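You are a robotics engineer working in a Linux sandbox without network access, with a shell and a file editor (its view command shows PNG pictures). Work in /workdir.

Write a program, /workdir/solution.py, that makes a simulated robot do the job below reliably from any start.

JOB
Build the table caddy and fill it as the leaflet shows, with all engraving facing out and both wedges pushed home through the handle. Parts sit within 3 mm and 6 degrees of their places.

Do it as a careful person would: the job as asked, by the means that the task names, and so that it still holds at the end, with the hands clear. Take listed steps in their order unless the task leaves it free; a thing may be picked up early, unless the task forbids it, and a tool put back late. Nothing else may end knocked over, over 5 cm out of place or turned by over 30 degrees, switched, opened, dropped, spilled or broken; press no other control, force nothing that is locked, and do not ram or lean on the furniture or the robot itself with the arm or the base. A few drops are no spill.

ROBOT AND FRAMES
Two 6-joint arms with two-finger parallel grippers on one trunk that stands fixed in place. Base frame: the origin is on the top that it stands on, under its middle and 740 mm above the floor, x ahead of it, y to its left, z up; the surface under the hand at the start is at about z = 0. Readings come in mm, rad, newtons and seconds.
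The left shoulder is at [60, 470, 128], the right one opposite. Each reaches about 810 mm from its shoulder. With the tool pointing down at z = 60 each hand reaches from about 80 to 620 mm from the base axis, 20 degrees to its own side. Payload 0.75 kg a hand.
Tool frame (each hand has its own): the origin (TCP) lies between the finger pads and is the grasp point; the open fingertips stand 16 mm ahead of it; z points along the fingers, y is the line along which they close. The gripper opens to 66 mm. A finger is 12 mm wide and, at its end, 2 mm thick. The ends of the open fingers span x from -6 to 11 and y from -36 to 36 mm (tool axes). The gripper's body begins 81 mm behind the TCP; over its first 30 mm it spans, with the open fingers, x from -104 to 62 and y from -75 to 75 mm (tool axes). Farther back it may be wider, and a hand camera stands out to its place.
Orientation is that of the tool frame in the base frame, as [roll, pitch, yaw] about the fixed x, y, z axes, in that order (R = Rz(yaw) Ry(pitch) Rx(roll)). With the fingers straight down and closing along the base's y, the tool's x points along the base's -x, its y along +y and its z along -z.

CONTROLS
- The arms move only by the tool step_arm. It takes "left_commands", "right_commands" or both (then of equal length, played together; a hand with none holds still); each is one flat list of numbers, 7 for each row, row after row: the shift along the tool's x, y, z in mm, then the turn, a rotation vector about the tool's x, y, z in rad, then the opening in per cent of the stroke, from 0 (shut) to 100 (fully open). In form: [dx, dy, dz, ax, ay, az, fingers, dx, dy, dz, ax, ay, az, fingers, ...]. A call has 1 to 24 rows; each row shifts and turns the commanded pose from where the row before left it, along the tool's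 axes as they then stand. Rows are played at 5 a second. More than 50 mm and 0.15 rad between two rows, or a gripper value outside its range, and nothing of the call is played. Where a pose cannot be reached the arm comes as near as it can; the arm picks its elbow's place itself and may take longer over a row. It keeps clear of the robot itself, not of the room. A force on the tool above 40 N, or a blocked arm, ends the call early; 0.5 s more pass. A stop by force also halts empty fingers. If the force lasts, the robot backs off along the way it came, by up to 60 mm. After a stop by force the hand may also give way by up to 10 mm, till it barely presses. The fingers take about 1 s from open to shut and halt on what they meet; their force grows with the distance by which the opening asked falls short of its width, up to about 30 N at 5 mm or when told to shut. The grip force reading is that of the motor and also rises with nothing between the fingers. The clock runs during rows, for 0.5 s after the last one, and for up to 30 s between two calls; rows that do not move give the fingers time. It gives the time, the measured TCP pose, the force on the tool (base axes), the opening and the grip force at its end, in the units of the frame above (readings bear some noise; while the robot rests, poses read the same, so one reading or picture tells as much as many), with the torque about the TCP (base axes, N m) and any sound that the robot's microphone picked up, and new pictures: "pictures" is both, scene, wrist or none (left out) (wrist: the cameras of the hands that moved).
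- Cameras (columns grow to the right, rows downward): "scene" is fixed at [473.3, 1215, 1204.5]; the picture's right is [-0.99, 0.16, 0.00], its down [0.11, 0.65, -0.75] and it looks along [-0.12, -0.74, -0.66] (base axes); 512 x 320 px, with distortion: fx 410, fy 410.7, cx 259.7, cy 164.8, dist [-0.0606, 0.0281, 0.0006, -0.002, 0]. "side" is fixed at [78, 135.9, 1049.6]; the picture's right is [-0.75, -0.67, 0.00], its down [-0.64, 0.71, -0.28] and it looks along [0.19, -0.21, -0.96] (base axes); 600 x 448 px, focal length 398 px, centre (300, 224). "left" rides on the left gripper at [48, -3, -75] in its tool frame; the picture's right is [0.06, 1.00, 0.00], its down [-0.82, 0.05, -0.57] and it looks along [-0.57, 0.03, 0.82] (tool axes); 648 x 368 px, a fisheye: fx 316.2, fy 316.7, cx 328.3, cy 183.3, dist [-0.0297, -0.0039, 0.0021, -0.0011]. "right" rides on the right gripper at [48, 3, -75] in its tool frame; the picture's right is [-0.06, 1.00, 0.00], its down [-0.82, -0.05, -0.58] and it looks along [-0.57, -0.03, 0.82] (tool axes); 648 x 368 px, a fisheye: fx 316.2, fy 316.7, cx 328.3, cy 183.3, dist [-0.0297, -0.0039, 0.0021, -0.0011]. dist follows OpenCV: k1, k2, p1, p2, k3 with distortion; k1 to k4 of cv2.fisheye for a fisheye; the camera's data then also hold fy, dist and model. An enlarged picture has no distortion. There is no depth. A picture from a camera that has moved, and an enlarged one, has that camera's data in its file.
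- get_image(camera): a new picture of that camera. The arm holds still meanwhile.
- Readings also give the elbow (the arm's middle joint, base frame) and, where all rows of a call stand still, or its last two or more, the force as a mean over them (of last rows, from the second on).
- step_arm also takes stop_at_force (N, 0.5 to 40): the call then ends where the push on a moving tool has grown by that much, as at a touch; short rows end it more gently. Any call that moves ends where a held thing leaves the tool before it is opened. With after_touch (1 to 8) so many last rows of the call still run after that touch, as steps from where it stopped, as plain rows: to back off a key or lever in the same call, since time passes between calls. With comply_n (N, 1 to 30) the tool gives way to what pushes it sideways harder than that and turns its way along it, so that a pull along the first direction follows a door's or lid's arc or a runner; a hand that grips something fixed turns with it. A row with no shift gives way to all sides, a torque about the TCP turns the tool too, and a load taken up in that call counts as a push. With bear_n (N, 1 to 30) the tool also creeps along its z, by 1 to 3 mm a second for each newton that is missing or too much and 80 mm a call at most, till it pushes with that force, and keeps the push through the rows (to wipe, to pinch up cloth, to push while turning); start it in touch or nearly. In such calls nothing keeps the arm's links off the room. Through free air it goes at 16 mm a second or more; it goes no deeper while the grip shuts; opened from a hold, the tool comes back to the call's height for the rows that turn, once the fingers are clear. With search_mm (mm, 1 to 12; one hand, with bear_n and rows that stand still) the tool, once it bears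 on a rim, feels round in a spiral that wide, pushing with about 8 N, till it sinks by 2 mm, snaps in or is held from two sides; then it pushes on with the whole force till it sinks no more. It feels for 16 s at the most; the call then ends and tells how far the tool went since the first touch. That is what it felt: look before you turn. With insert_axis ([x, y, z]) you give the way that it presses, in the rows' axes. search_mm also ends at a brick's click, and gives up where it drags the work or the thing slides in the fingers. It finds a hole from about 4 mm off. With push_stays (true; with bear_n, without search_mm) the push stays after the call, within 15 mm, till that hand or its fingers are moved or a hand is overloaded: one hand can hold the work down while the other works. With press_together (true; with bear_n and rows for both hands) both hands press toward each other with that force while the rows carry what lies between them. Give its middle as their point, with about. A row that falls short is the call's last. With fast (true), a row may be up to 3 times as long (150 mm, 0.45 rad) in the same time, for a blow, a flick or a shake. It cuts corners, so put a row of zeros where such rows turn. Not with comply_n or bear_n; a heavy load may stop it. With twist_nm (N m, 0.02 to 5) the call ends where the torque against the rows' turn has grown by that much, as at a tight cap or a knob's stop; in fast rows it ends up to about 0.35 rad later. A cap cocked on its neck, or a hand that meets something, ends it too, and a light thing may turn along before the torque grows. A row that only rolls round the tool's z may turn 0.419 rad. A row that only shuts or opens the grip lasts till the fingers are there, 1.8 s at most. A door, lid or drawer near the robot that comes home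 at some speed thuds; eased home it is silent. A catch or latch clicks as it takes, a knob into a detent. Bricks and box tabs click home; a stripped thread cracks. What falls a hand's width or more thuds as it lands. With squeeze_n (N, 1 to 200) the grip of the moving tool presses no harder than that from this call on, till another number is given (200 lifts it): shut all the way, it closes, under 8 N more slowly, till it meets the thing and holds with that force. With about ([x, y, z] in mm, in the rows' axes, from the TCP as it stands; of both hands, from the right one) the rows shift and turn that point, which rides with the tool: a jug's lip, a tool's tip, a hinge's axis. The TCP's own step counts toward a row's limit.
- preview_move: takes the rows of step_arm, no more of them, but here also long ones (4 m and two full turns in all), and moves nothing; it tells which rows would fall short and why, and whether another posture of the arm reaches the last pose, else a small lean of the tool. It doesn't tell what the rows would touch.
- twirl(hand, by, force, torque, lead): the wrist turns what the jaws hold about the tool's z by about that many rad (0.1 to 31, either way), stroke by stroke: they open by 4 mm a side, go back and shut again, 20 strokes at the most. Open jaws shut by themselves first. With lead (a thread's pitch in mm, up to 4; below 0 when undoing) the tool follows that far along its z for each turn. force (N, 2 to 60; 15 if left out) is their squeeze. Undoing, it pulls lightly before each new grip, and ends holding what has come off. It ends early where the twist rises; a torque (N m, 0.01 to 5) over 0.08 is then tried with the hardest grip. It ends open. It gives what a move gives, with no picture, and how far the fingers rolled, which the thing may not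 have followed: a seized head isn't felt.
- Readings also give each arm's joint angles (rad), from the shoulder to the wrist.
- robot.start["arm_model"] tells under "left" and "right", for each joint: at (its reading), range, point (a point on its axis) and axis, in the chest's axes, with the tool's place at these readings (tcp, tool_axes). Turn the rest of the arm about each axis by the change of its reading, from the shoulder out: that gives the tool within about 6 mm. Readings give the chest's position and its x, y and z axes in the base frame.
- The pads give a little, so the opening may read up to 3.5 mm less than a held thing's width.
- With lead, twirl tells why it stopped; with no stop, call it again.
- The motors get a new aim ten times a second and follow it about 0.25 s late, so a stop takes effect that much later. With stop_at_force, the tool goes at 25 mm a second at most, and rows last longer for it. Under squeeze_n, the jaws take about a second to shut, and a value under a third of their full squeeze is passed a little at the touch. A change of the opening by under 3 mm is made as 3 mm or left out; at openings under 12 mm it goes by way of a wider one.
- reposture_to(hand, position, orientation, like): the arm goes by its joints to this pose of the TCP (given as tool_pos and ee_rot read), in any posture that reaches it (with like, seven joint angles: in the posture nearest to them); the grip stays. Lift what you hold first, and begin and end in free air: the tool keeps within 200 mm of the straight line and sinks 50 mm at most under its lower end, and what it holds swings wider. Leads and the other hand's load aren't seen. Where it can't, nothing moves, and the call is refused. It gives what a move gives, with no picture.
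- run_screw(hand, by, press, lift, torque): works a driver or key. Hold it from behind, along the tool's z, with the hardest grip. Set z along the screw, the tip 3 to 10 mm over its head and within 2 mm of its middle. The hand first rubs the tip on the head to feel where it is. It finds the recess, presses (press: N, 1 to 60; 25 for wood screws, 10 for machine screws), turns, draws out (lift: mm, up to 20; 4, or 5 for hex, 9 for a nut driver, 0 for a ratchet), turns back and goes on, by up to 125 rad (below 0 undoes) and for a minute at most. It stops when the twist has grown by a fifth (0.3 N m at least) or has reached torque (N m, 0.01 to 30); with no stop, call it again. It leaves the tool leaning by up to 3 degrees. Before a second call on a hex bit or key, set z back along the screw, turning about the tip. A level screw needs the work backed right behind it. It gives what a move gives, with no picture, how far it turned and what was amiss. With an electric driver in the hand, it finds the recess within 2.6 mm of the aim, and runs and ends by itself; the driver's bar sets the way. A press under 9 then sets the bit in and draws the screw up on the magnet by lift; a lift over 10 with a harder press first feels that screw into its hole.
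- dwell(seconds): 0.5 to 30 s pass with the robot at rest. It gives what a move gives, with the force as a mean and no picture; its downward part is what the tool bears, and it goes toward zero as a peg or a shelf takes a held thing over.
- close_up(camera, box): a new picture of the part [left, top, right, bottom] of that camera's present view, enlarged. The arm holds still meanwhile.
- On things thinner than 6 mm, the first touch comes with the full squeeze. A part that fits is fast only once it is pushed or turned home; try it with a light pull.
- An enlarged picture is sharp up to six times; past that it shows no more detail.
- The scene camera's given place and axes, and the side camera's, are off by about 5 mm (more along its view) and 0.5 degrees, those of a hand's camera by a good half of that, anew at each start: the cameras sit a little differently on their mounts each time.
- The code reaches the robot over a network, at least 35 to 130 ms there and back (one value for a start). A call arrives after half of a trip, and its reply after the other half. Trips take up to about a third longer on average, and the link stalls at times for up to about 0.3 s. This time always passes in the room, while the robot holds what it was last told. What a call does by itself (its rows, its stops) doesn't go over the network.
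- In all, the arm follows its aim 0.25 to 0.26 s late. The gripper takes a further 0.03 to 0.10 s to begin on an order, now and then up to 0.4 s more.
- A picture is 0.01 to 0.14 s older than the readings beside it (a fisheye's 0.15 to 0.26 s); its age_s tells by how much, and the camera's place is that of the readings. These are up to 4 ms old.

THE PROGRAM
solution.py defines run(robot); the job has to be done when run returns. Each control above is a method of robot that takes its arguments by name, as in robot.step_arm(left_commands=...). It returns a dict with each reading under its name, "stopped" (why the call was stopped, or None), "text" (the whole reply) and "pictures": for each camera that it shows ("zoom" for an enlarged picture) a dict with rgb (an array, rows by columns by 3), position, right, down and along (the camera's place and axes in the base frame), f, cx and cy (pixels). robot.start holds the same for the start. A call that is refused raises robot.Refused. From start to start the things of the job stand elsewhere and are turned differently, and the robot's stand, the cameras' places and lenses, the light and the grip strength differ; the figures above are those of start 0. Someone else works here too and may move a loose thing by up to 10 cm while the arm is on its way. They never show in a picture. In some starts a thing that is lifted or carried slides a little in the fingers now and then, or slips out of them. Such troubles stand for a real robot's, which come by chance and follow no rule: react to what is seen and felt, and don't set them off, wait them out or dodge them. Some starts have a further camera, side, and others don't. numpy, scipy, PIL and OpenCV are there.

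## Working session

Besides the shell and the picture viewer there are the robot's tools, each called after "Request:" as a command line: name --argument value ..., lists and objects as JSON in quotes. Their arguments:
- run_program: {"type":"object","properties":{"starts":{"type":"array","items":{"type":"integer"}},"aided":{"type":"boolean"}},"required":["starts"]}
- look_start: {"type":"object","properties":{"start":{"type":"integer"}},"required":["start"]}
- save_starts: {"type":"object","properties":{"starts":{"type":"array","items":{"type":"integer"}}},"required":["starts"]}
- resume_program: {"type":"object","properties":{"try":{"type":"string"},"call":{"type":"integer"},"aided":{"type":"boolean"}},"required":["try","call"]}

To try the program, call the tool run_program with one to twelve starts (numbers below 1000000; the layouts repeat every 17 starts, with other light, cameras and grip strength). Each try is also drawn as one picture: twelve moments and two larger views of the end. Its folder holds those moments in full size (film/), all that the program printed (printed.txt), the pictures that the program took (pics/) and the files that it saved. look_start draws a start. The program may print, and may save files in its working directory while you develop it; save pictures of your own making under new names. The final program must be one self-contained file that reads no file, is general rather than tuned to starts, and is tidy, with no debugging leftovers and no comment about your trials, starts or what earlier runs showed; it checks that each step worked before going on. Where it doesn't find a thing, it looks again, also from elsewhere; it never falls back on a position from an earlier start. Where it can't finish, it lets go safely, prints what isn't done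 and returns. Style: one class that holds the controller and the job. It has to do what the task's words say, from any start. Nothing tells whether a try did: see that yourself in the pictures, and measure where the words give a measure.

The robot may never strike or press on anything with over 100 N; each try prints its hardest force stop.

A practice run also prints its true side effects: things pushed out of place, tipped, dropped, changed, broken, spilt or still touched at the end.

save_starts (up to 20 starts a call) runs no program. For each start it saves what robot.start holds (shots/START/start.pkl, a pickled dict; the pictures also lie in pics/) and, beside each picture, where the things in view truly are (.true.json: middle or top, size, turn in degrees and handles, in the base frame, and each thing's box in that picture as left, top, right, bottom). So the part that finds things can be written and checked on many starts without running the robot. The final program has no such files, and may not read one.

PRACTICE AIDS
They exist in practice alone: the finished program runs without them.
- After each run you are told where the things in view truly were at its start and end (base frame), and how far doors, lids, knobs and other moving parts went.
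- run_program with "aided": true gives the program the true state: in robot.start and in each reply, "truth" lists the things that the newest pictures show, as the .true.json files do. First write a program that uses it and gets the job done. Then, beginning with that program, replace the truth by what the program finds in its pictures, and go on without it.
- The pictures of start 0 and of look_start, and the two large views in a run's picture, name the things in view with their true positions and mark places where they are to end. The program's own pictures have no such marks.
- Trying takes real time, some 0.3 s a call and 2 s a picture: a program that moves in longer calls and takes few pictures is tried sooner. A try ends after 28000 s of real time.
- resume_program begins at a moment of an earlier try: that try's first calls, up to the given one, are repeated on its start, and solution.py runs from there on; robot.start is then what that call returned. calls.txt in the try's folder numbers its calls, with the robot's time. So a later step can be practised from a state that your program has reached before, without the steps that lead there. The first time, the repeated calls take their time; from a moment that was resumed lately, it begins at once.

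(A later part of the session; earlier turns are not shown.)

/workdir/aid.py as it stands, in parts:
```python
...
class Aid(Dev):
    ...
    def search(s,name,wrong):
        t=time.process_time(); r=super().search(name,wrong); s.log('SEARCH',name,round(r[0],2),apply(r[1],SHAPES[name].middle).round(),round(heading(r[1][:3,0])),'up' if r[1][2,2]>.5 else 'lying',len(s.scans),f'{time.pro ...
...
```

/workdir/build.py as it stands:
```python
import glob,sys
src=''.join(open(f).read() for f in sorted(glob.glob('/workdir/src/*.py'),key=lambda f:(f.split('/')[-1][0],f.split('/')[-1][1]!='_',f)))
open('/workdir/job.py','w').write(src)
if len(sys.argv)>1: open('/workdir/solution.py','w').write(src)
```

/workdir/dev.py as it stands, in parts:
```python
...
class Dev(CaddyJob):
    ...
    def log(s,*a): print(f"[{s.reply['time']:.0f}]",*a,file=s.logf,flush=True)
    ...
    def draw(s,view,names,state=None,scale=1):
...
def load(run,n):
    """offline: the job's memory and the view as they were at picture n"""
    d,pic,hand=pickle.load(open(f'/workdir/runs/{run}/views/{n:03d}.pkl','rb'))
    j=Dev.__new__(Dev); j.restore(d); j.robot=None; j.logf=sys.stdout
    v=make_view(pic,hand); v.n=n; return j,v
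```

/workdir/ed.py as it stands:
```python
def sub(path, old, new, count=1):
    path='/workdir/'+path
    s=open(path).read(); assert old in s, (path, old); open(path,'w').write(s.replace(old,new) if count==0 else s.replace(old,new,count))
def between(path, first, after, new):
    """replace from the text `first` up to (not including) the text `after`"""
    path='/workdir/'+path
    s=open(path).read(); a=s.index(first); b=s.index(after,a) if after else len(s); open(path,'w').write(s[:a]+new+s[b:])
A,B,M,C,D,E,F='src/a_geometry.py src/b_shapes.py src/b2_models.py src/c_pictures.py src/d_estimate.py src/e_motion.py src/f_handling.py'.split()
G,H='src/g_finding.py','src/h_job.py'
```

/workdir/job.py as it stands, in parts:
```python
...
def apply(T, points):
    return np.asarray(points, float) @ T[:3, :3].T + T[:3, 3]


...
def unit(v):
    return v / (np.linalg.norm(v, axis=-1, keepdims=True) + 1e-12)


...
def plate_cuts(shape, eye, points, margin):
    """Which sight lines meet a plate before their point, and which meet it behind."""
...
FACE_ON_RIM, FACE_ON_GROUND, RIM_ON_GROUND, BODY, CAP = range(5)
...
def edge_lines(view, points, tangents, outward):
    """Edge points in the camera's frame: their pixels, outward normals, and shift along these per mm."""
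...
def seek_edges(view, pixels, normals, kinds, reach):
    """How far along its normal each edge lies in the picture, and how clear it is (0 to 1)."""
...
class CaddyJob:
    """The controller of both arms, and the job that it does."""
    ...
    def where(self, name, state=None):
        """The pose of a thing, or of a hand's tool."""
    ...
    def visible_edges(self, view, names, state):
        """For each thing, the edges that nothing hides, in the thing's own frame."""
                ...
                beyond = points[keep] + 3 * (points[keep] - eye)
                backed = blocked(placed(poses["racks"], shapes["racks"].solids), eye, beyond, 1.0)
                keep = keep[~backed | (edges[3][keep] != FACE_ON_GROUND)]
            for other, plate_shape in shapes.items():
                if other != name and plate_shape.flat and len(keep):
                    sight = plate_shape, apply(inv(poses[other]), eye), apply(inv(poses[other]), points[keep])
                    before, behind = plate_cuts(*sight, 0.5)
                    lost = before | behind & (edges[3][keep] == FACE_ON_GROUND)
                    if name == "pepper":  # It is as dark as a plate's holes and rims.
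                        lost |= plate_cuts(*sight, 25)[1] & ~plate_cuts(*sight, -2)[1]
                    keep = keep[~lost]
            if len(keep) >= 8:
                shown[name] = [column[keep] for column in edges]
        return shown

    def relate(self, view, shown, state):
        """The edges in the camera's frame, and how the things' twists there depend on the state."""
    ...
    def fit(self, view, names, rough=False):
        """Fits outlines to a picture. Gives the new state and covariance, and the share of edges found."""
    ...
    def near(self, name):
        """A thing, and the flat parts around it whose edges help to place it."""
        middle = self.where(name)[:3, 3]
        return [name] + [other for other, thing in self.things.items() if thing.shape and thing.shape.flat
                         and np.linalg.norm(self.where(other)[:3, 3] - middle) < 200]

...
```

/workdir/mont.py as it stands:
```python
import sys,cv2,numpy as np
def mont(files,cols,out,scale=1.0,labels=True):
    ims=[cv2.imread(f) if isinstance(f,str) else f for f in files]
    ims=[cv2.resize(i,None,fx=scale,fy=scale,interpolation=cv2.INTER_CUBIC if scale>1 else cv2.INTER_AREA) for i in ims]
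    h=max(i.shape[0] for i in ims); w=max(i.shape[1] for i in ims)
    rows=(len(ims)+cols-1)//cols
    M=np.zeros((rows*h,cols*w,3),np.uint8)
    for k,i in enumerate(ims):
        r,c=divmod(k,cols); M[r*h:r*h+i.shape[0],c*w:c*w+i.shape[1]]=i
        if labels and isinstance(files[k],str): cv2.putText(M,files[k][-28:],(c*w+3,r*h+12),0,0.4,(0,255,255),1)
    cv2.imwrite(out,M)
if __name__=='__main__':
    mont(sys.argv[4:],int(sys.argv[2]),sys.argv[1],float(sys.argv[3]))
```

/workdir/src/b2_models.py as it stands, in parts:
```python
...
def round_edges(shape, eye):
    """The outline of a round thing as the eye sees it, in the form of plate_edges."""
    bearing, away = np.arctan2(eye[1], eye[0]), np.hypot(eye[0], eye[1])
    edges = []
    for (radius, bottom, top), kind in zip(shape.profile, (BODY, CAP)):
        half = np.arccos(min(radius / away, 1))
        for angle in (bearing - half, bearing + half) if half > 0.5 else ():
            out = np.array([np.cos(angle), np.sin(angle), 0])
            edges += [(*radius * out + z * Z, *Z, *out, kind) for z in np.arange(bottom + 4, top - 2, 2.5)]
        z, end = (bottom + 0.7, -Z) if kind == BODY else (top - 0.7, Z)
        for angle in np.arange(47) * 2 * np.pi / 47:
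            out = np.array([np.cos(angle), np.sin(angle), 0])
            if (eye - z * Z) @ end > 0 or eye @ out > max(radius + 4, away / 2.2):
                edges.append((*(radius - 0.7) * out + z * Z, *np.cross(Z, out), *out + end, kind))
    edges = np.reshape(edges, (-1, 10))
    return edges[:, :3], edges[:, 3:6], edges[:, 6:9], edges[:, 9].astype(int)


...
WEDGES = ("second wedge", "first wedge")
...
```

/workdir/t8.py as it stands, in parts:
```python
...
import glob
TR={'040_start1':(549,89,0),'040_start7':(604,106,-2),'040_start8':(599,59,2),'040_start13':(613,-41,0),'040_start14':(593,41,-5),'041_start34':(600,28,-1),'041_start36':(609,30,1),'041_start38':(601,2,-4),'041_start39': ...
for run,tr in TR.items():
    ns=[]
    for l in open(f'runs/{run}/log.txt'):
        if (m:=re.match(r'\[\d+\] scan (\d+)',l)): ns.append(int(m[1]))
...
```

View /workdir/v/a.png

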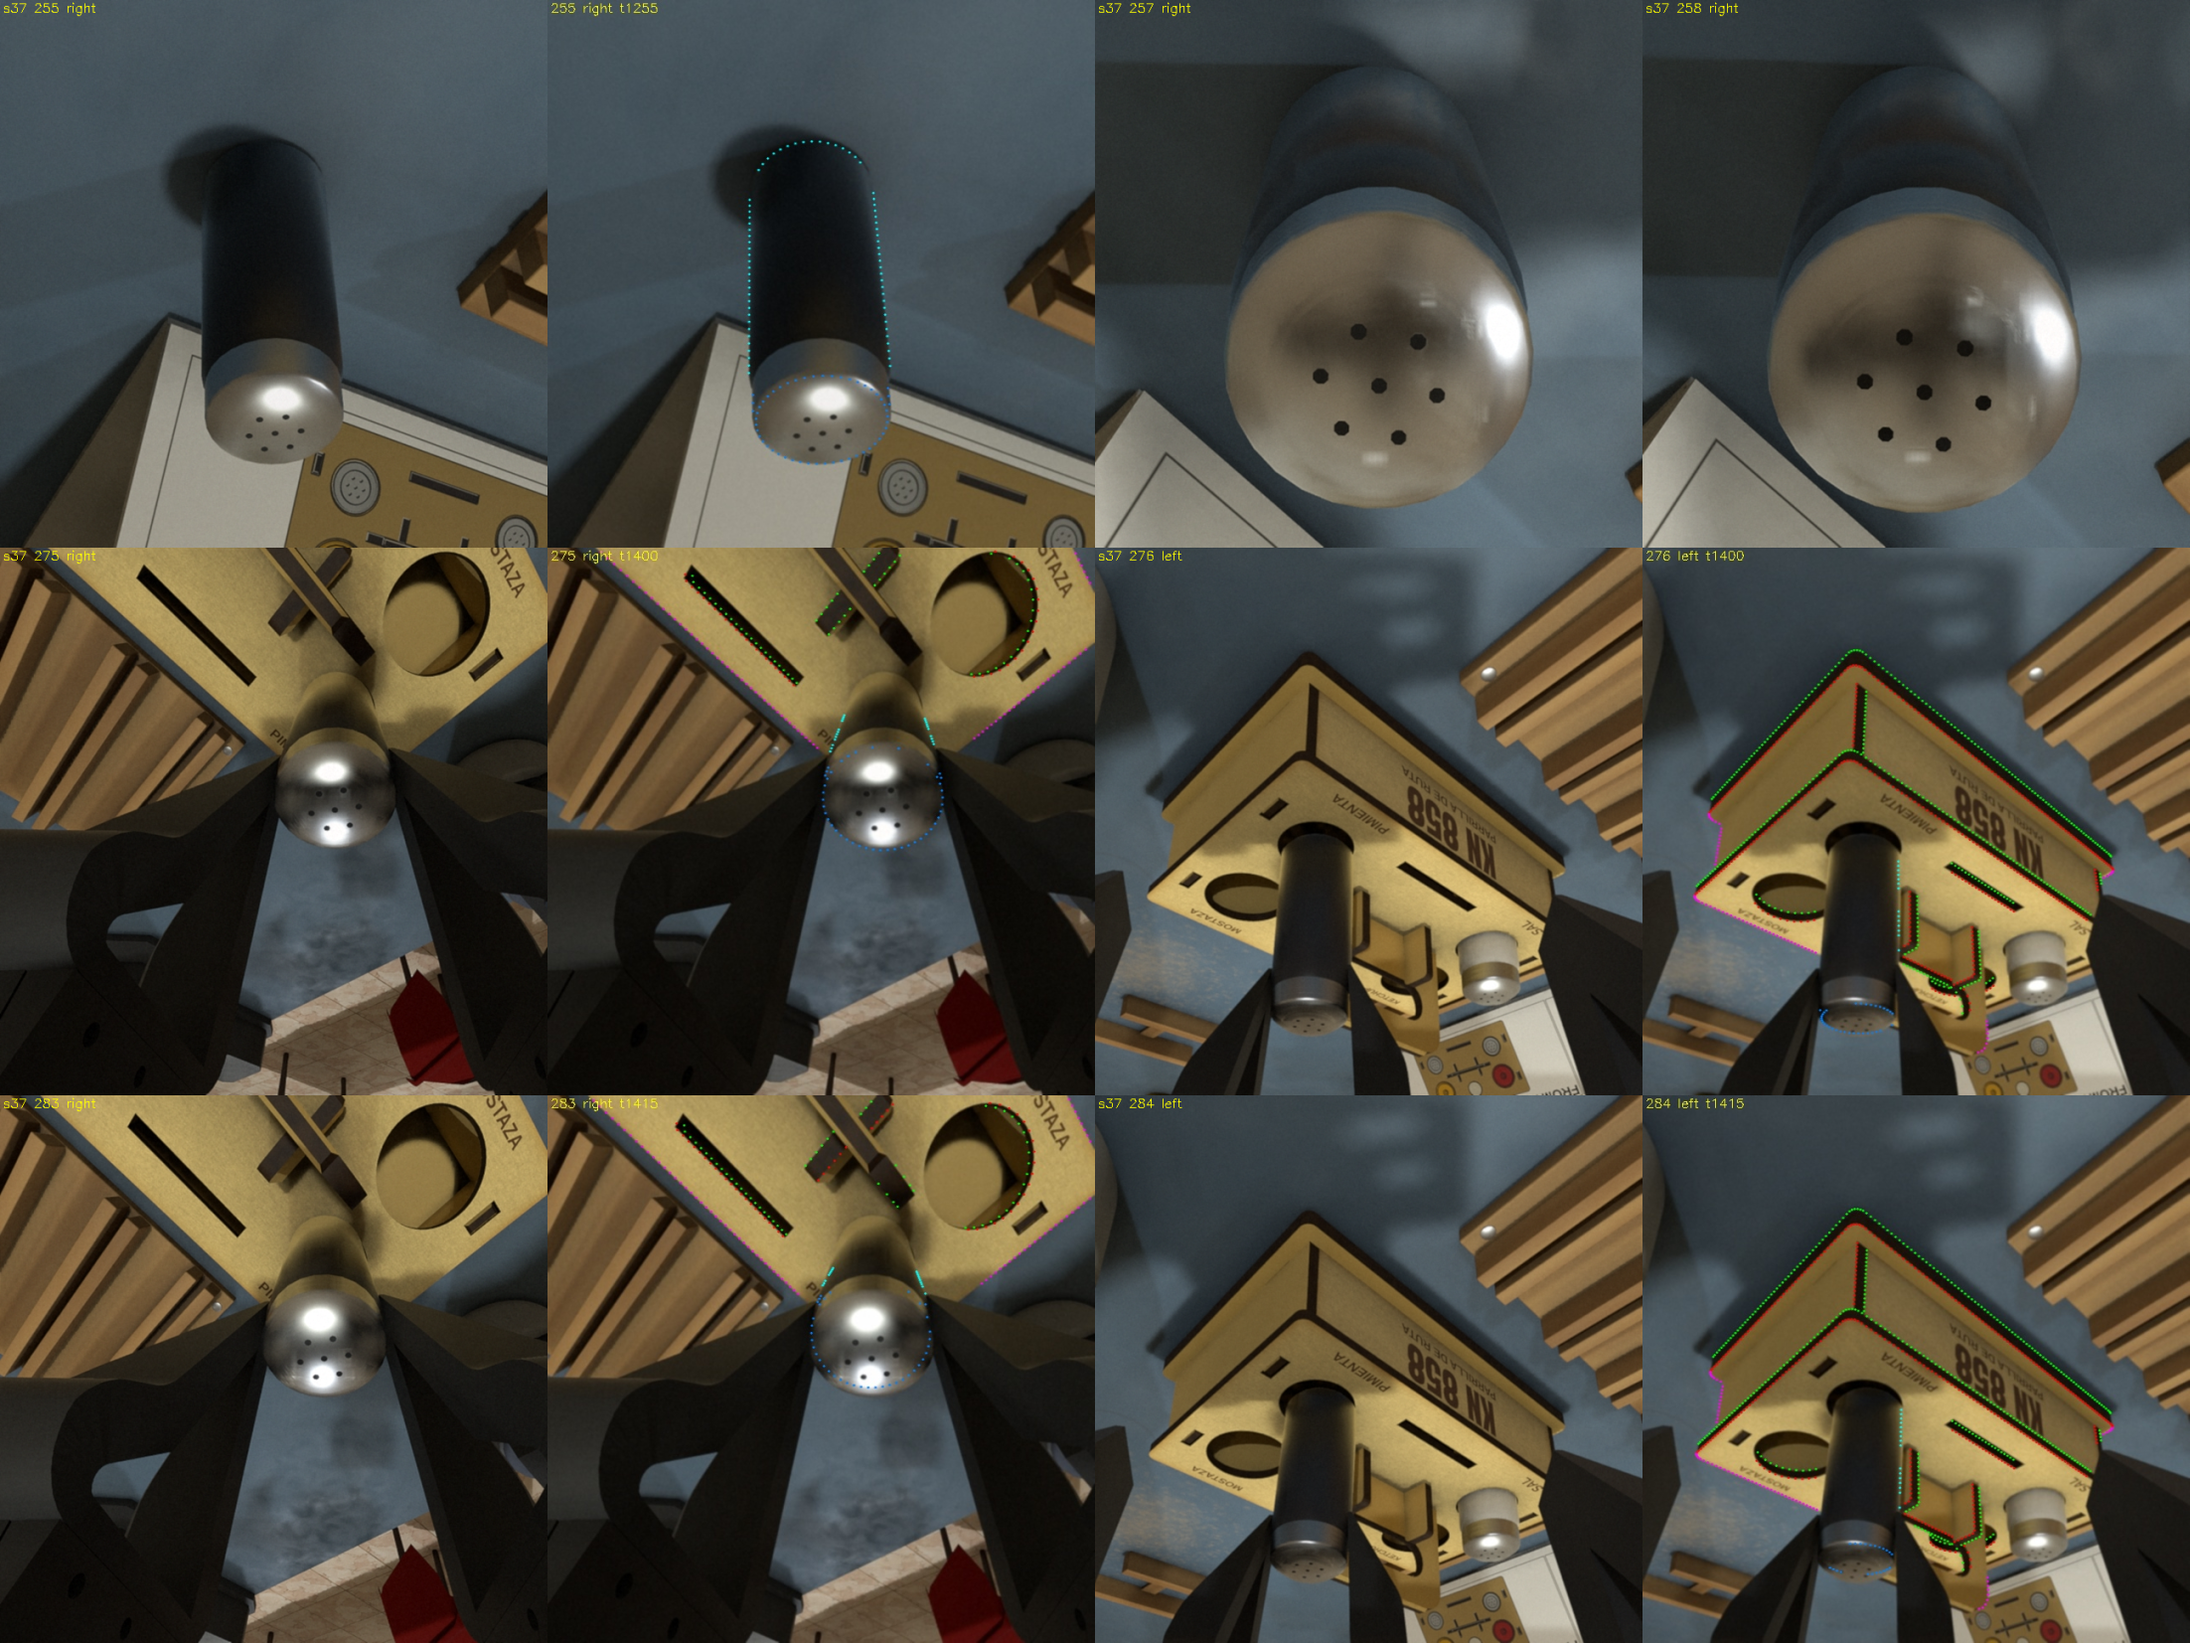

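```bash
cd /workdir && cat > t11.py <<'EOF'
# t11.py RUN name n,n,n : redraw fits
from aid import *
from mont import mont
ims=[]
for a in sys.argv[2:]:
    r,ns=a.split(':'); r=r.replace('_','_start')
    for n in ns.split(','):
        j,v=load(r,int(n)); name=sys.argv[1]; names=j.near(name)+(j.near('base') if j.things[name].parent else [])
        names=list(dict.fromkeys(names))
        f=CaddyJob.fit(j,v,names,True); print(r,n,{k:(round(float(x),2),f.count[k]) for k,x in f.share.items() if k==name},(j.where(name,f.state)-j.where(name))[:3,3])
        ims.append(j.draw(v,[name],f.state))
mont(ims,4,'v/a.png',0.85)
EOF
python3 - <<'EOF'
from ed import *
sub(D,'''                    if name == "pepper":  # It is as dark as a plate's holes and rims.
                        lost |= plate_cuts(*sight, 25)[1] & ~plate_cuts(*sight, -2)[1]
''','''                    if name == "pepper" and other in ("deck", *WEDGES):  # It is as dark as their holes and rims.
                        lost |= plate_cuts(*sight, 25)[1] & ~plate_cuts(*sight, -2)[1]
''')
EOF
python3 build.py; python3 t11.py pepper 045_37:257,258,262,270,272,274,276,284 045_41:$(grep -n "fit.*left.*pepper" runs/045_start41/log.txt | sed -E 's/.*fit ([0-9]+).*/\1/' | uniq | sed -n '3p;6p;9p;12p' | paste -sd,)
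```

```text
045_start37 257 {'pepper': (0.54, 123)} [-0.11  0.1   0.04]
045_start37 258 {'pepper': (0.4, 123)} [-0.15  0.13  0.03]
045_start37 262 {'pepper': (0.43, 124)} [-0.15  0.13  0.04]
045_start37 270 {'pepper': (0.49, 123)} [ 0.01 -0.07  0.02]
045_start37 272 {'pepper': (0.87, 56)} [ 1.46 -1.26  0.42]
045_start37 274 {'pepper': (0.82, 92)} [ 0.3   0.04 -0.6 ]
045_start37 276 {'pepper': (0.73, 80)} [ 0.07  0.03 -0.19]
045_start37 284 {'pepper': (0.78, 78)} [ 0.13 -0.16 -0.06]
045_start41 360 {'pepper': (0.71, 78)} [ 0.01 -0.   -1.07]
045_start41 366 {'pepper': (0.65, 76)} [ 0.4  -0.14  0.73]
045_start41 372 {'pepper': (0.78, 77)} [ 0.02 -0.06  0.03]
045_start41 378 {'pepper': (0.74, 78)} [ 0.08 -0.03 -0.02]
```

View /workdir/v/a.png

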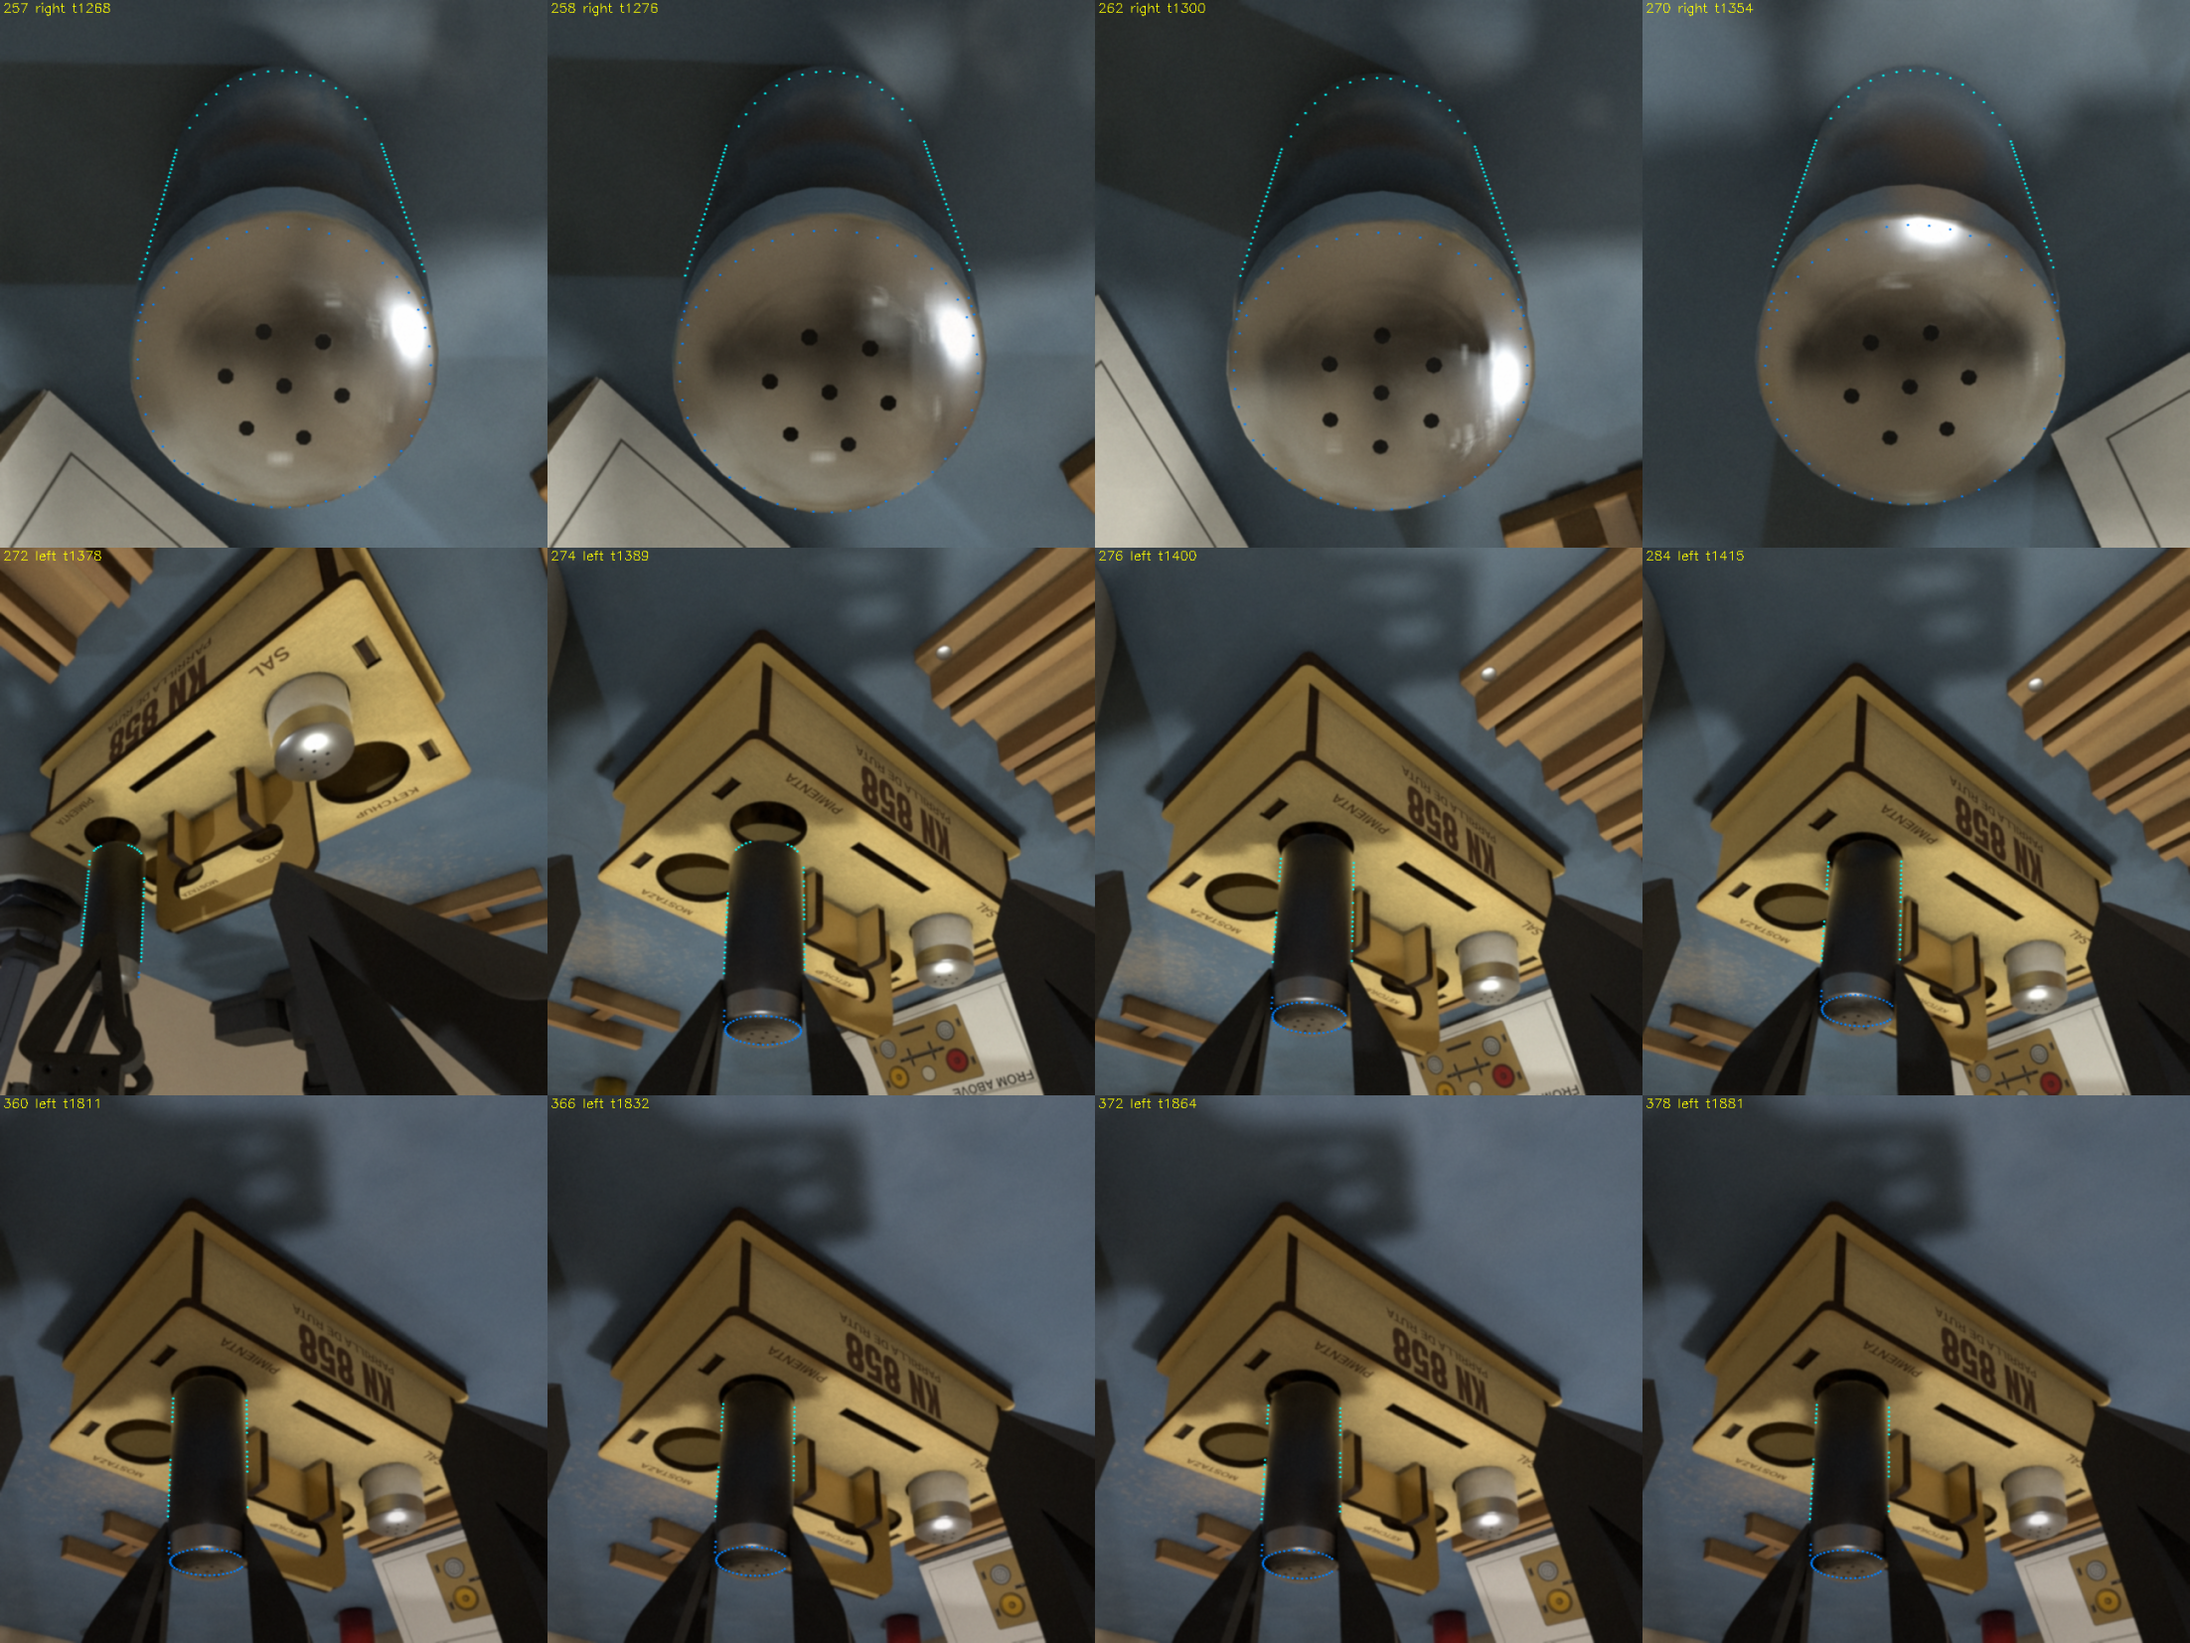

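```bash
cd /workdir && cat > t12.py <<'EOF'
# cap residuals
from aid import *
import glob,re,job
name=sys.argv[1]
job.TRUST[CAP]=1e-3
out={}
for run in ['045_start35','045_start57','045_start61','045_start41','041_start34','041_start36','041_start38','041_start43']:
    ns=sorted({int(m[1]) for l in open(f'runs/{run}/log.txt') if (m:=re.search(r"fit (\d+) right rough \{'%s': \(([\d.]+), (\d+)"%name,l)) and int(m[3])>90 and float(m[2])>0.5})
    for n in ns:
        j,v=load(run,n)
        if j.things[name].parent: continue
        f=CaddyJob.fit(j,v,[name],True); sh=j.visible_edges(v,[name],f.state)
        P,T,O,K,ow,_=j.relate(v,sh,f.state); px,nr,gr=edge_lines(v,P,T,O); sc=np.linalg.norm(gr,axis=1)
        off,cl=seek_edges(v,px,nr,K,np.median(sc)*3)
        eye=apply(inv(j.where(name,f.state)),j.where(v.hand+' camera',f.state)[:3,3]); L=sh[name][0]
        tilt=np.degrees(np.arctan2(np.hypot(*eye[:2]),eye[2]-82))
        c=unit(L[:,:2])@unit(eye[:2]); rim=(K==CAP)&(np.abs(sh[name][1][:,2])<.5)&(cl>0.5)
        parts=[rim&(c>0.7),rim&(abs(c)<0.4),rim&(c<-0.7),(K==CAP)&(np.abs(sh[name][1][:,2])>.5)&(cl>.5),(K==BODY)&(np.abs(sh[name][1][:,2])>.5)&(cl>.5),(K==BODY)&(np.abs(sh[name][1][:,2])<.5)&(cl>.5)]
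        out.setdefault(int(tilt>33),[]).append([tilt]+[np.median((off/sc)[p]) if p.any() else np.nan for p in parts])
for k,v in out.items(): print(name,'tilt near side far capside bodyside foot',len(v),np.nanmedian(v,0),'+-',np.nanstd(v,0))
EOF
for n in salt pepper toothpicks ketchup mustard; do python3 t12.py $n 2>/dev/null; done
```

```text
salt tilt near side far capside bodyside foot 16 [48.74  0.32  0.49  0.06  0.09 -0.06  0.01] +- [2.15 0.36 0.14 0.23 0.19 0.04 0.02]
salt tilt near side far capside bodyside foot 17 [23.52  0.84  0.55  0.39  0.18 -0.04  0.35] +- [7.36 0.58 0.15 0.44 0.25 0.09 0.24]
pepper tilt near side far capside bodyside foot 16 [48.57  0.38  0.66  0.8   0.06 -0.18  0.05] +- [1.52 0.25 0.18 0.43 0.13 0.15 0.27]
pepper tilt near side far capside bodyside foot 16 [21.41  0.78  0.62  0.38  0.21 -0.07  0.43] +- [1.72 0.33 0.2  0.56 0.16 0.1  0.27]
toothpicks tilt near side far capside bodyside foot 30 [44.77  0.43  0.3  -0.26 -0.11  0.07  0.02] +- [6.5  0.67 0.17 0.45 0.13 0.07 0.29]
ketchup tilt near side far capside bodyside foot 18 [43.69  0.08  0.49  0.51 -0.04 -0.05  0.04] +- [0.89 0.34 0.13 0.5  0.17 0.07 0.09]
ketchup tilt near side far capside bodyside foot 16 [19.92  0.4   0.46  0.23 -0.03 -0.05  0.34] +- [1.23 0.23 0.19 0.41 0.11 0.07 0.18]
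mustard tilt near side far capside bodyside foot 21 [43.34  0.59  0.37 -0.15  0.02  0.    0.02] +- [2.37 0.6  0.11 0.21 0.18 0.06 0.06]
mustard tilt near side far capside bodyside foot 17 [19.75  0.62  0.45  0.16  0.18 -0.03  0.39] +- [1.47 0.11 0.13 0.29 0.54 0.05 0.21]
```

```bash
cd /workdir && python3 - <<'EOF'
from ed import *
sub(M,'''        z, end = (bottom + 0.7, -Z) if kind == BODY else (top - 0.7, Z)
''','''        rim, z, end = (radius - 0.6, bottom + 0.7, -Z) if kind == BODY else (radius - 0.1, top - 1, Z)
''')
sub(M,"edges.append((*(radius - 0.7) * out + z * Z,","edges.append((*rim * out + z * Z,")
EOF
python3 build.py; for n in salt pepper toothpicks ketchup; do python3 t12.py $n 2>/dev/null; done; python3 t11.py pepper 045_37:255,257,258,262,266,270; grep -h "CONFIRM pepper\|CHECK pepper" runs/04[345]*/log.txt | cut -c1-100 | head -50
```

```text
salt tilt near side far capside bodyside foot 16 [48.76  0.24 -0.03 -0.16  0.08 -0.05  0.01] +- [2.15 0.08 0.15 0.22 0.21 0.04 0.02]
salt tilt near side far capside bodyside foot 17 [23.25  0.12 -0.01 -0.08  0.19 -0.04  0.21] +- [7.35 0.62 0.15 0.41 0.25 0.08 0.23]
pepper tilt near side far capside bodyside foot 16 [48.58 -0.04  0.12  0.67  0.06 -0.17  0.01] +- [1.54 0.35 0.17 0.38 0.09 0.15 0.17]
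pepper tilt near side far capside bodyside foot 16 [21.36  0.43  0.07  0.04  0.24 -0.07  0.26] +- [1.72 0.7  0.2  0.54 0.19 0.12 0.25]
toothpicks tilt near side far capside bodyside foot 30 [44.81  0.1  -0.22 -0.5  -0.13  0.07  0.01] +- [6.5  0.74 0.16 0.45 0.12 0.07 0.34]
ketchup tilt near side far capside bodyside foot 18 [43.69 -0.02 -0.01  0.25 -0.04 -0.05  0.05] +- [0.89 0.42 0.13 0.5  0.16 0.07 0.07]
ketchup tilt near side far capside bodyside foot 16 [19.92 -0.19 -0.05 -0.1  -0.02 -0.05  0.2 ] +- [1.23 0.22 0.18 0.39 0.1  0.06 0.17]
045_start37 255 {'pepper': (0.87, 123)} [-0.03 -0.27  0.03]
045_start37 257 {'pepper': (0.67, 123)} [-0.24 -0.21  0.03]
045_start37 258 {'pepper': (0.56, 123)} [-0.33 -0.21  0.02]
045_start37 262 {'pepper': (0.67, 123)} [-0.19 -0.15  0.01]
045_start37 266 {'pepper': (0.62, 123)} [-0.44 -0.07  0.01]
045_start37 270 {'pepper': (0.7, 123)} [-0.16 -0.07 -0.  ]
[1522] CHECK pepper 0 True [ 560.1 -280.3   44. ] n [0. 0. 1.]
[1586] CONFIRM pepper True [ 636.1 -306.    17. ] 7.2 tilt 90.0
[1600] CHECK pepper 0 True [ 636.3 -306.1   17. ] n [0.99 0.1  0.  ]
[1603] CHECK pepper 0 True [ 636.2 -305.9   17. ] n [0.99 0.1  0.  ]
[1607] CHECK pepper 0 True [ 636.2 -306.4   17.1] n [0.99 0.1  0.  ]
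[1610] CHECK pepper 0 True [ 635.9 -306.3   17.1] n [0.99 0.1  0.  ]
[1613] CHECK pepper 0 True [ 636.2 -306.5   17.1] n [0.99 0.1  0.  ]
[1616] CHECK pepper 0 True [ 635.9 -306.1   17.1] n [0.99 0.1  0.  ]
[1620] CHECK pepper 0 True [ 636.2 -306.3   17.1] n [0.99 0.1  0.  ]
[1634] CHECK pepper 0 True [ 636.  -306.4   17.1] n [0.99 0.1  0.  ]
[1636] CHECK pepper 0 True [ 636.  -306.4   17.1] n [0.99 0.1  0.  ]
[1639] CHECK pepper 0 True [ 636.1 -306.4   17.1] n [0.99 0.1  0.  ]
[1642] CHECK pepper 0 True [ 635.9 -306.2   17.1] n [0.99 0.1  0.  ]
[1645] CHECK pepper 0 True [ 636.1 -306.3   17.1] n [0.99 0.1  0.  ]
[1648] CHECK pepper 0 True [ 636.  -306.2   17.1] n [0.99 0.1  0.  ]
[1652] CHECK pepper 0 True [ 636.  -306.3   17.1] n [1.  0.1 0. ]
[1665] CHECK pepper 0 True [ 635.8 -306.5   17.1] n [0.99 0.1  0.  ]
[1668] CHECK pepper 0 True [ 636.2 -306.3   17.1] n [0.99 0.1  0.  ]
[1672] CHECK pepper 0 True [ 635.9 -306.2   17.1] n [0.99 0.1  0.  ]
[1675] CHECK pepper 0 True [ 636.6 -306.1   17.1] n [1.  0.1 0. ]
[1679] CHECK pepper 0 True [ 635.9 -306.6   17.1] n [0.99 0.1  0.  ]
[1681] CHECK pepper 0 True [ 636.2 -306.4   17.1] n [0.99 0.1  0.  ]
[1686] CHECK pepper 0 True [ 636.  -306.6   17.1] n [0.99 0.1  0.  ]
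[1700] CHECK pepper 0 True [ 636.1 -306.3   17.1] n [0.99 0.1  0.  ]
[1702] CHECK pepper 0 True [ 635.8 -306.3   17.1] n [0.99 0.1  0.  ]
[1706] CHECK pepper 0 True [ 636.2 -306.5   17.2] n [0.99 0.1  0.  ]
[1709] CHECK pepper 0 True [ 636.  -306.4   17.2] n [0.99 0.1  0.  ]
[1712] CHECK pepper 0 True [ 635.9 -306.3   17.2] n [0.99 0.1  0.  ]
[1715] CHECK pepper 0 True [ 636.3 -306.4   17.2] n [0.99 0.1  0.  ]
[1718] CHECK pepper 0 True [ 636.  -306.2   17.2] n [0.99 0.1  0.  ]
[1731] CHECK pepper 0 True [ 635.9 -306.4   17.2] n [0.99 0.1  0.  ]
[1734] CHECK pepper 0 True [ 636.  -306.3   17.2] n [0.99 0.1  0.  ]
[1737] CHECK pepper 0 True [ 636.3 -306.3   17.2] n [0.99 0.1  0.  ]
[1739] CHECK pepper 0 True [ 635.9 -306.3   17.2] n [0.99 0.1  0.  ]
[1743] CHECK pepper 0 True [ 635.8 -306.4   17.2] n [0.99 0.1  0.  ]
[1747] CHECK pepper 0 True [ 635.9 -306.4   17.2] n [0.99 0.1  0.  ]
[2346] CHECK pepper 0 True [ 277.1 -485.3   44.2] n [ 0. -0.  1.]
[2427] CONFIRM pepper False [49.3 45.5 44. ] 12.7 tilt 0.0
[2450] CONFIRM pepper False [156.6 -63.9  44. ] 57.3 tilt 0.0
[2476] CONFIRM pepper False [ 2.6 60.9 44. ] -46.5 tilt 0.0
[2494] CONFIRM pepper False [215.8  32.6  17. ] -76.0 tilt 90.0
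[2515] CONFIRM pepper False [47.8 45.3 44. ] 77.0 tilt 0.0
[2545] CONFIRM pepper False [157.  -64.3  44. ] -15.9 tilt 0.0
[2577] CONFIRM pepper False [21.6 61.8 44. ] 89.1 tilt 0.0
[2602] CONFIRM pepper False [ 51.2 364.8  17. ] -1.2 tilt 90.0
[2649] CONFIRM pepper False [52.3 43.6 44. ] -83.3 tilt 0.0
[2671] CONFIRM pepper False [159.6 -61.1  44. ] -78.6 tilt 0.0
[2701] CONFIRM pepper True [28.7 60.9 17. ] 146.3 tilt 90.0
[2715] CHECK pepper 0 True [29.  61.7 17. ] n [-0.8  0.6  0. ]
[2723] CHECK pepper 0 True [28.5 61.4 17. ] n [-0.8  0.6  0. ]
```

```bash
cd /workdir && grep "ENTER near\|SINK near\|ENTER second wedge" runs/045_start41/log.txt | cut -c1-160; grep "ENTER handle\|SINK handle" runs/045_start61/log.txt | cut -c1-160;  grep "ENTER far\|SINK far\|ENTER tooth\|SINK tooth\|ENTER ketch\|SINK ketch" runs/045_start35/log.txt | cut -c1-160; awk -F'[][]' '$2>=360 && $2<=520' runs/045_start57/log.txt | grep "NOTE\|FALLEN\|CHECK\|GRASP\|MEET\|RESC\|SEIZ" | cut -c1-200
```

```text
[727] ENTER near long wall 50.0 3.5 True [-3.2  0.9  0.1 -3.   0.6 -7.6] F [1.2, 0.0, 1.7]
[732] SINK near long wall 44.0 True [-4.   2.9 -3.6 -4.   2.3 -4.5] F [-2.0, 4.5, -1.0] base [230.  24. 180.]
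[738] SINK near long wall 16 True [-1.7 -1.8 -0.6 -1.7 -1.5 -0.9] F [1.7, -1.0, 2.0] base [230.  24. 180.]
[748] ENTER near long wall 8 0 False [ 0.3 -0.8 -1.1  0.3 -1.7  0.1] F [1.2, 0.1, 9.4]
[758] ENTER near long wall 8 0 True [-0.5 -1.7  0.9 -0.3 -0.4 -6.5] F [-2.2, 3.3, 7.1]
[764] SINK near long wall 0 False [-0.2 -2.   9.1  0.  -0.5  1.1] F [-2.4, 4.9, 10.5] base [230.  24. 180.]
[791] ENTER near long wall 8 2 True [ 0.5 -0.2  2.6  0.6 -0.5 -2.7] F [2.6, -4.0, 1.2]
[798] SINK near long wall 0 False [ 0.3 -1.3  3.4  0.3 -0.9  1.4] F [-3.3, 5.9, 8.9] base [ 229.   24. -180.]
[815] ENTER near long wall 8 0 True [ 0.2 -0.8 -3.9  0.2 -0.6 -4.3] F [1.0, 0.9, 4.3]
[820] SINK near long wall 0 False [ 0.3 -1.7  3.3  0.3 -1.7  3. ] F [-0.3, 1.6, 11.0] base [ 228.   25. -180.]
[832] ENTER near long wall 8 -2 True [-0.8 -0.8 -2.  -0.7  1.4  2.7] F [-3.0, 4.0, 1.8]
[840] SINK near long wall 0 False [ 0.1 -1.8  0.6  0.2 -1.8  3.1] F [1.5, -2.6, 11.3] base [ 227.   26. -179.]
[867] ENTER near long wall 50.0 3.5 True [-3.6  1.6 -1.2 -3.5  2.3 -8.4] F [0.1, 1.5, 0.7]
[872] SINK near long wall 44.0 True [-3.2 -0.7 -2.6 -3.2  0.5 -3.1] F [-1.3, 1.6, 0.8] base [ 225.   32. -179.]
[878] SINK near long wall 16 True [-1.4 -2.2 -0.  -1.4 -1.9 -0.8] F [0.3, -0.6, 2.3] base [ 225.   32. -179.]
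[897] ENTER near long wall 8 0 True [-0.1  0.2 -5.9 -0.1  0.3 -6.1] F [0.5, 0.7, 3.0]
[902] SINK near long wall 0 True [ 0.4 -0.9  1.6  0.4 -0.8  1.2] F [0.4, 2.1, 9.5] base [ 225.   32. -179.]
[1321] ENTER second wedge 20 -0.0 False [ 1.   0.3 -0.9  1.3  0.7 -1.4] F [-2.7, 12.3, 7.3]
[1364] ENTER second wedge 20 0.0 False [ 2.4  0.3 -0.6  2.9  0.5 -0.9] F [-1.7, 8.7, 0.4]
[1390] ENTER second wedge 20 -0.0 False [ 2.8  0.1 -0.2  3.3  0.4 -0.6] F [-3.1, 8.8, 1.8]
[1400] ENTER second wedge 20 0.0 False [ 2.1  0.4 -0.8  2.6  0.5 -1. ] F [-2.1, 7.5, 0.3]
[1425] ENTER second wedge 20 -0.0 True [ 0.2 -4.2 -1.4  0.2 -4.  -1.6] F [-1.9, 6.7, -0.9]
[267] ENTER handle 8 6.5 True [-1.5  2.3 17.   0.2  0.  -4.2] F [2.5, 3.1, 7.1]
[276] SINK handle 0 False [0.2 1.4 9.6 0.4 0.3 1.1] F [-3.7, 6.6, 6.3] base [224.  13. 179.]
[294] ENTER handle 8 -6.5 True [-0.9  0.7 -5.  -0.2  0.9  9. ] F [-3.7, 8.7, -2.8]
[301] SINK handle 0 False [-0.1 -0.1  1.3  0.2  0.8  9.5] F [5.8, -6.1, 10.6] base [224.  14. 179.]
[333] ENTER handle 8 6.5 True [-0.9  0.2 11.8  0.2 -0.1 -5.1] F [1.5, -0.9, 2.5]
[340] SINK handle 0 True [-0.4  0.5 -0.5 -0.4  0.2 -0.3] F [-3.0, 7.2, 2.4] base [224.  13. 179.]
[715] ENTER far long wall 50.0 -3.5 True [ -3.    5.5 -11.7  -3.2   5.2  -4.1] F [-1.8, 9.0, -2.1]
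[720] SINK far long wall 44.0 True [-3.6  1.6 -5.1 -3.6  2.3 -4.5] F [-1.3, 0.2, -0.6] base [ 220.   17. -179.]
[726] SINK far long wall 16 True [-1.7 -1.7  0.2 -1.7 -1.1  1.1] F [1.2, -1.6, 2.1] base [ 220.   17. -179.]
[737] ENTER far long wall 8 0 False [-0.7  0.6 -1.7 -0.7  0.7 -1.6] F [-1.4, 6.2, 4.5]
[770] ENTER far long wall 8 0 False [ 0.5  1.9 -0.1  0.5  1.5 -0.2] F [-1.1, 6.8, 9.0]
[778] ENTER far long wall 8 -2 True [ 0.   1.1 -1.9 -0.1  2.9  2.3] F [-0.2, 5.8, 0.3]
[782] SINK far long wall 0 False [0.2 0.1 3.5 0.  1.4 8.8] F [-1.8, 6.1, 8.2] base [ 219.   18. -179.]
[837] ENTER far long wall 8 0 True [-0.4  0.7 -7.3 -0.4  0.9 -7.2] F [-0.2, 5.5, 0.4]
[840] SINK far long wall 0 True [-0.2 -0.  -0.5 -0.2  0.1 -0.7] F [0.3, -3.0, 6.2] base [ 218.   19. -180.]
[1611] ENTER toothpicks 55.6 0.0 False [ 0.7  2.4 -1.8] F [-1.4, -3.5, 5.5]
[1631] ENTER toothpicks 55.6 -0.0 True [ 0.2 -1.5 -8.3] F [-1.9, -2.4, 0.1]
[1634] SINK toothpicks 49.6 False [-0.4  0.1 -7.1] F [0.7, 3.9, 1.4] base [ 219.   19. -180.]
[1656] ENTER toothpicks 55.6 0.0 True [ 0.3  0.5 -5.8] F [-0.3, 0.6, 2.8]
[1659] SINK toothpicks 49.6 True [-0.3  0.4 -2.7] F [0.1, 0.9, 2.1] base [ 219.   19. -180.]
[1668] SINK toothpicks 0 True [ 0.5 -0.9  0.5] F [-0.3, 0.9, 1.5] base [ 220.   20. -180.]
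[1786] ENTER ketchup 55.6 0.0 True [ 0.7 -2.3 -9.5] F [-4.1, -8.2, -2.7]
[1790] SINK ketchup 49.6 False [ -0.9   1.6 -10.7] F [3.2, 7.4, 1.6] base [ 219.   20. -180.]
[1816] ENTER ketchup 55.6 -0.0 True [-0.7  0.9 -7.9] F [-1.0, -3.8, 0.0]
[1819] SINK ketchup 49.6 True [-0.7  0.8 -2.3] F [-1.3, -1.1, 1.6] base [ 219.   20. -180.]
[1828] SINK ketchup 0 True [0.7 0.9 0.6] F [0.4, 0.6, 6.6] base [ 220.   20. -180.]
[366] NOTE the left arm was stopped: stopped in row 4 (left hand): the held thing left the tool; the commanded pose is now the measured one | step set_in travel play
[376] CHECK handle 30 False [224.7  12.5  68.9] n [-0.04  1.   -0.  ]
[379] CHECK handle 55 False [224.8  12.5  68.9] n [-0.04  1.   -0.  ]
[405] FALLEN handle 0.63 [252.  94.  11.] n [ 0.02 -0.14 -0.99] x [-1.   -0.03 -0.02] 4 1.8s
[416] CHECK handle 35 True [252.1  92.9  10.7] n [ 0.02 -0.13 -0.99]
[419] CHECK handle 0 True [252.   93.   10.9] n [ 0.02 -0.12 -0.99]
[422] CHECK handle -35 True [252.   93.   11.2] n [ 0.02 -0.12 -0.99]
[425] CHECK base 0 True [225.1  12.5   5.2] n [-0. -0.  1.]
[425] GRASP none left handle 18 0.0s
[425] GRASP none left handle 18 0.0s
[425] GRASP left handle 11.9 w 5.6 at [  0. 105.   0.] q [-70.  27.  70.   0.  83. -72.] z [ 0.  0. -1.] 0.0s
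[425] GRASP right handle 9.7 w 50.0 at [80. 25. -0.] q [79. 50. 48. -2. 88. 77.] z [ 0.02 -0.13 -0.99] 0.0s
[425] GRASP left handle 9.9 w 50.0 at [-80.  25.  -0.] q [-55.  28.  88.  -4.  57. 125.] z [ 0.02 -0.13 -0.99] 0.0s
[445] SEIZED right handle opening 48.8
[447] MEET handle 1 [  0. 105.   0.] [270. -12. 289. 159.  45. 167.] 0.7s
[477] SEIZED left handle opening 4.8
[487] RESCUE handle True
```

```bash
cd /workdir && cat > t13.py <<'EOF'
import glob,re,ast,numpy as np,collections
out=collections.defaultdict(list)
for f in sorted(glob.glob('runs/04[0-5]*/log.txt')):
    last={}
    for l in open(f):
        m=re.search(r'\] fit (\d+) .*?(\{.*\})',l)
        if m: last=ast.literal_eval(m[2]); n=m[1]
        m=re.search(r'\] CHECK (.*?) -?\d+ True',l)
        if m and m[1] in last: out[m[1]].append((last[m[1]],f.split('/')[1][:3]+'_'+f.split('/')[1][9:],n))
for k,v in out.items():
    v.sort(); print(k,len(v),np.quantile([a[0][0] for a in v],[.05,.25,.5]),[(a[0],a[1]+':'+a[2]) for a in v[:5] if a[0][0]<0.76])
EOF
python3 t13.py
```

```text
base 311 [0.91 0.96 0.99] [((0.57, 112), '045_42:322')]
toothpicks 27 [0.815 0.89  0.91 ] []
handle 40 [0.9095 0.94   0.96  ] []
first end wall 34 [0.8865 0.915  0.95  ] []
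second end wall 28 [0.7555 0.97   1.    ] [((0.65, 40), '042_49:111'), ((0.71, 32), '042_49:121')]
near long wall 29 [0.548 0.67  0.94 ] [((0.35, 55), '042_45:168'), ((0.54, 53), '042_45:157'), ((0.56, 77), '042_45:172'), ((0.57, 105), '042_45:166'), ((0.6, 98), '042_45:140')]
far long wall 19 [0.97 0.98 0.99] []
deck 23 [0.891 0.94  0.95 ] []
pepper 85 [0.744 0.8   0.84 ] [((0.61, 123), '044_43:421'), ((0.7, 124), '045_61:254'), ((0.73, 124), '041_34:227'), ((0.73, 124), '044_43:493'), ((0.74, 123), '043_34:307')]
plaque 36 [0.8475 0.94   0.97  ] []
second wedge 27 [0.716 0.795 0.85 ] [((0.69, 29), '044_43:233'), ((0.71, 28), '044_43:241'), ((0.73, 28), '044_43:237'), ((0.73, 28), '044_43:239'), ((0.73, 28), '044_43:243')]
first wedge 23 [0.83 0.85 0.9 ] []
salt 82 [0.84 0.88 0.93] []
ketchup 62 [0.57   0.5825 0.595 ] [((0.41, 118), '044_43:696'), ((0.42, 119), '044_43:697'), ((0.56, 125), '044_43:661'), ((0.57, 124), '044_43:658'), ((0.57, 125), '044_43:659')]
mustard 71 [0.91 0.96 0.98] []
```

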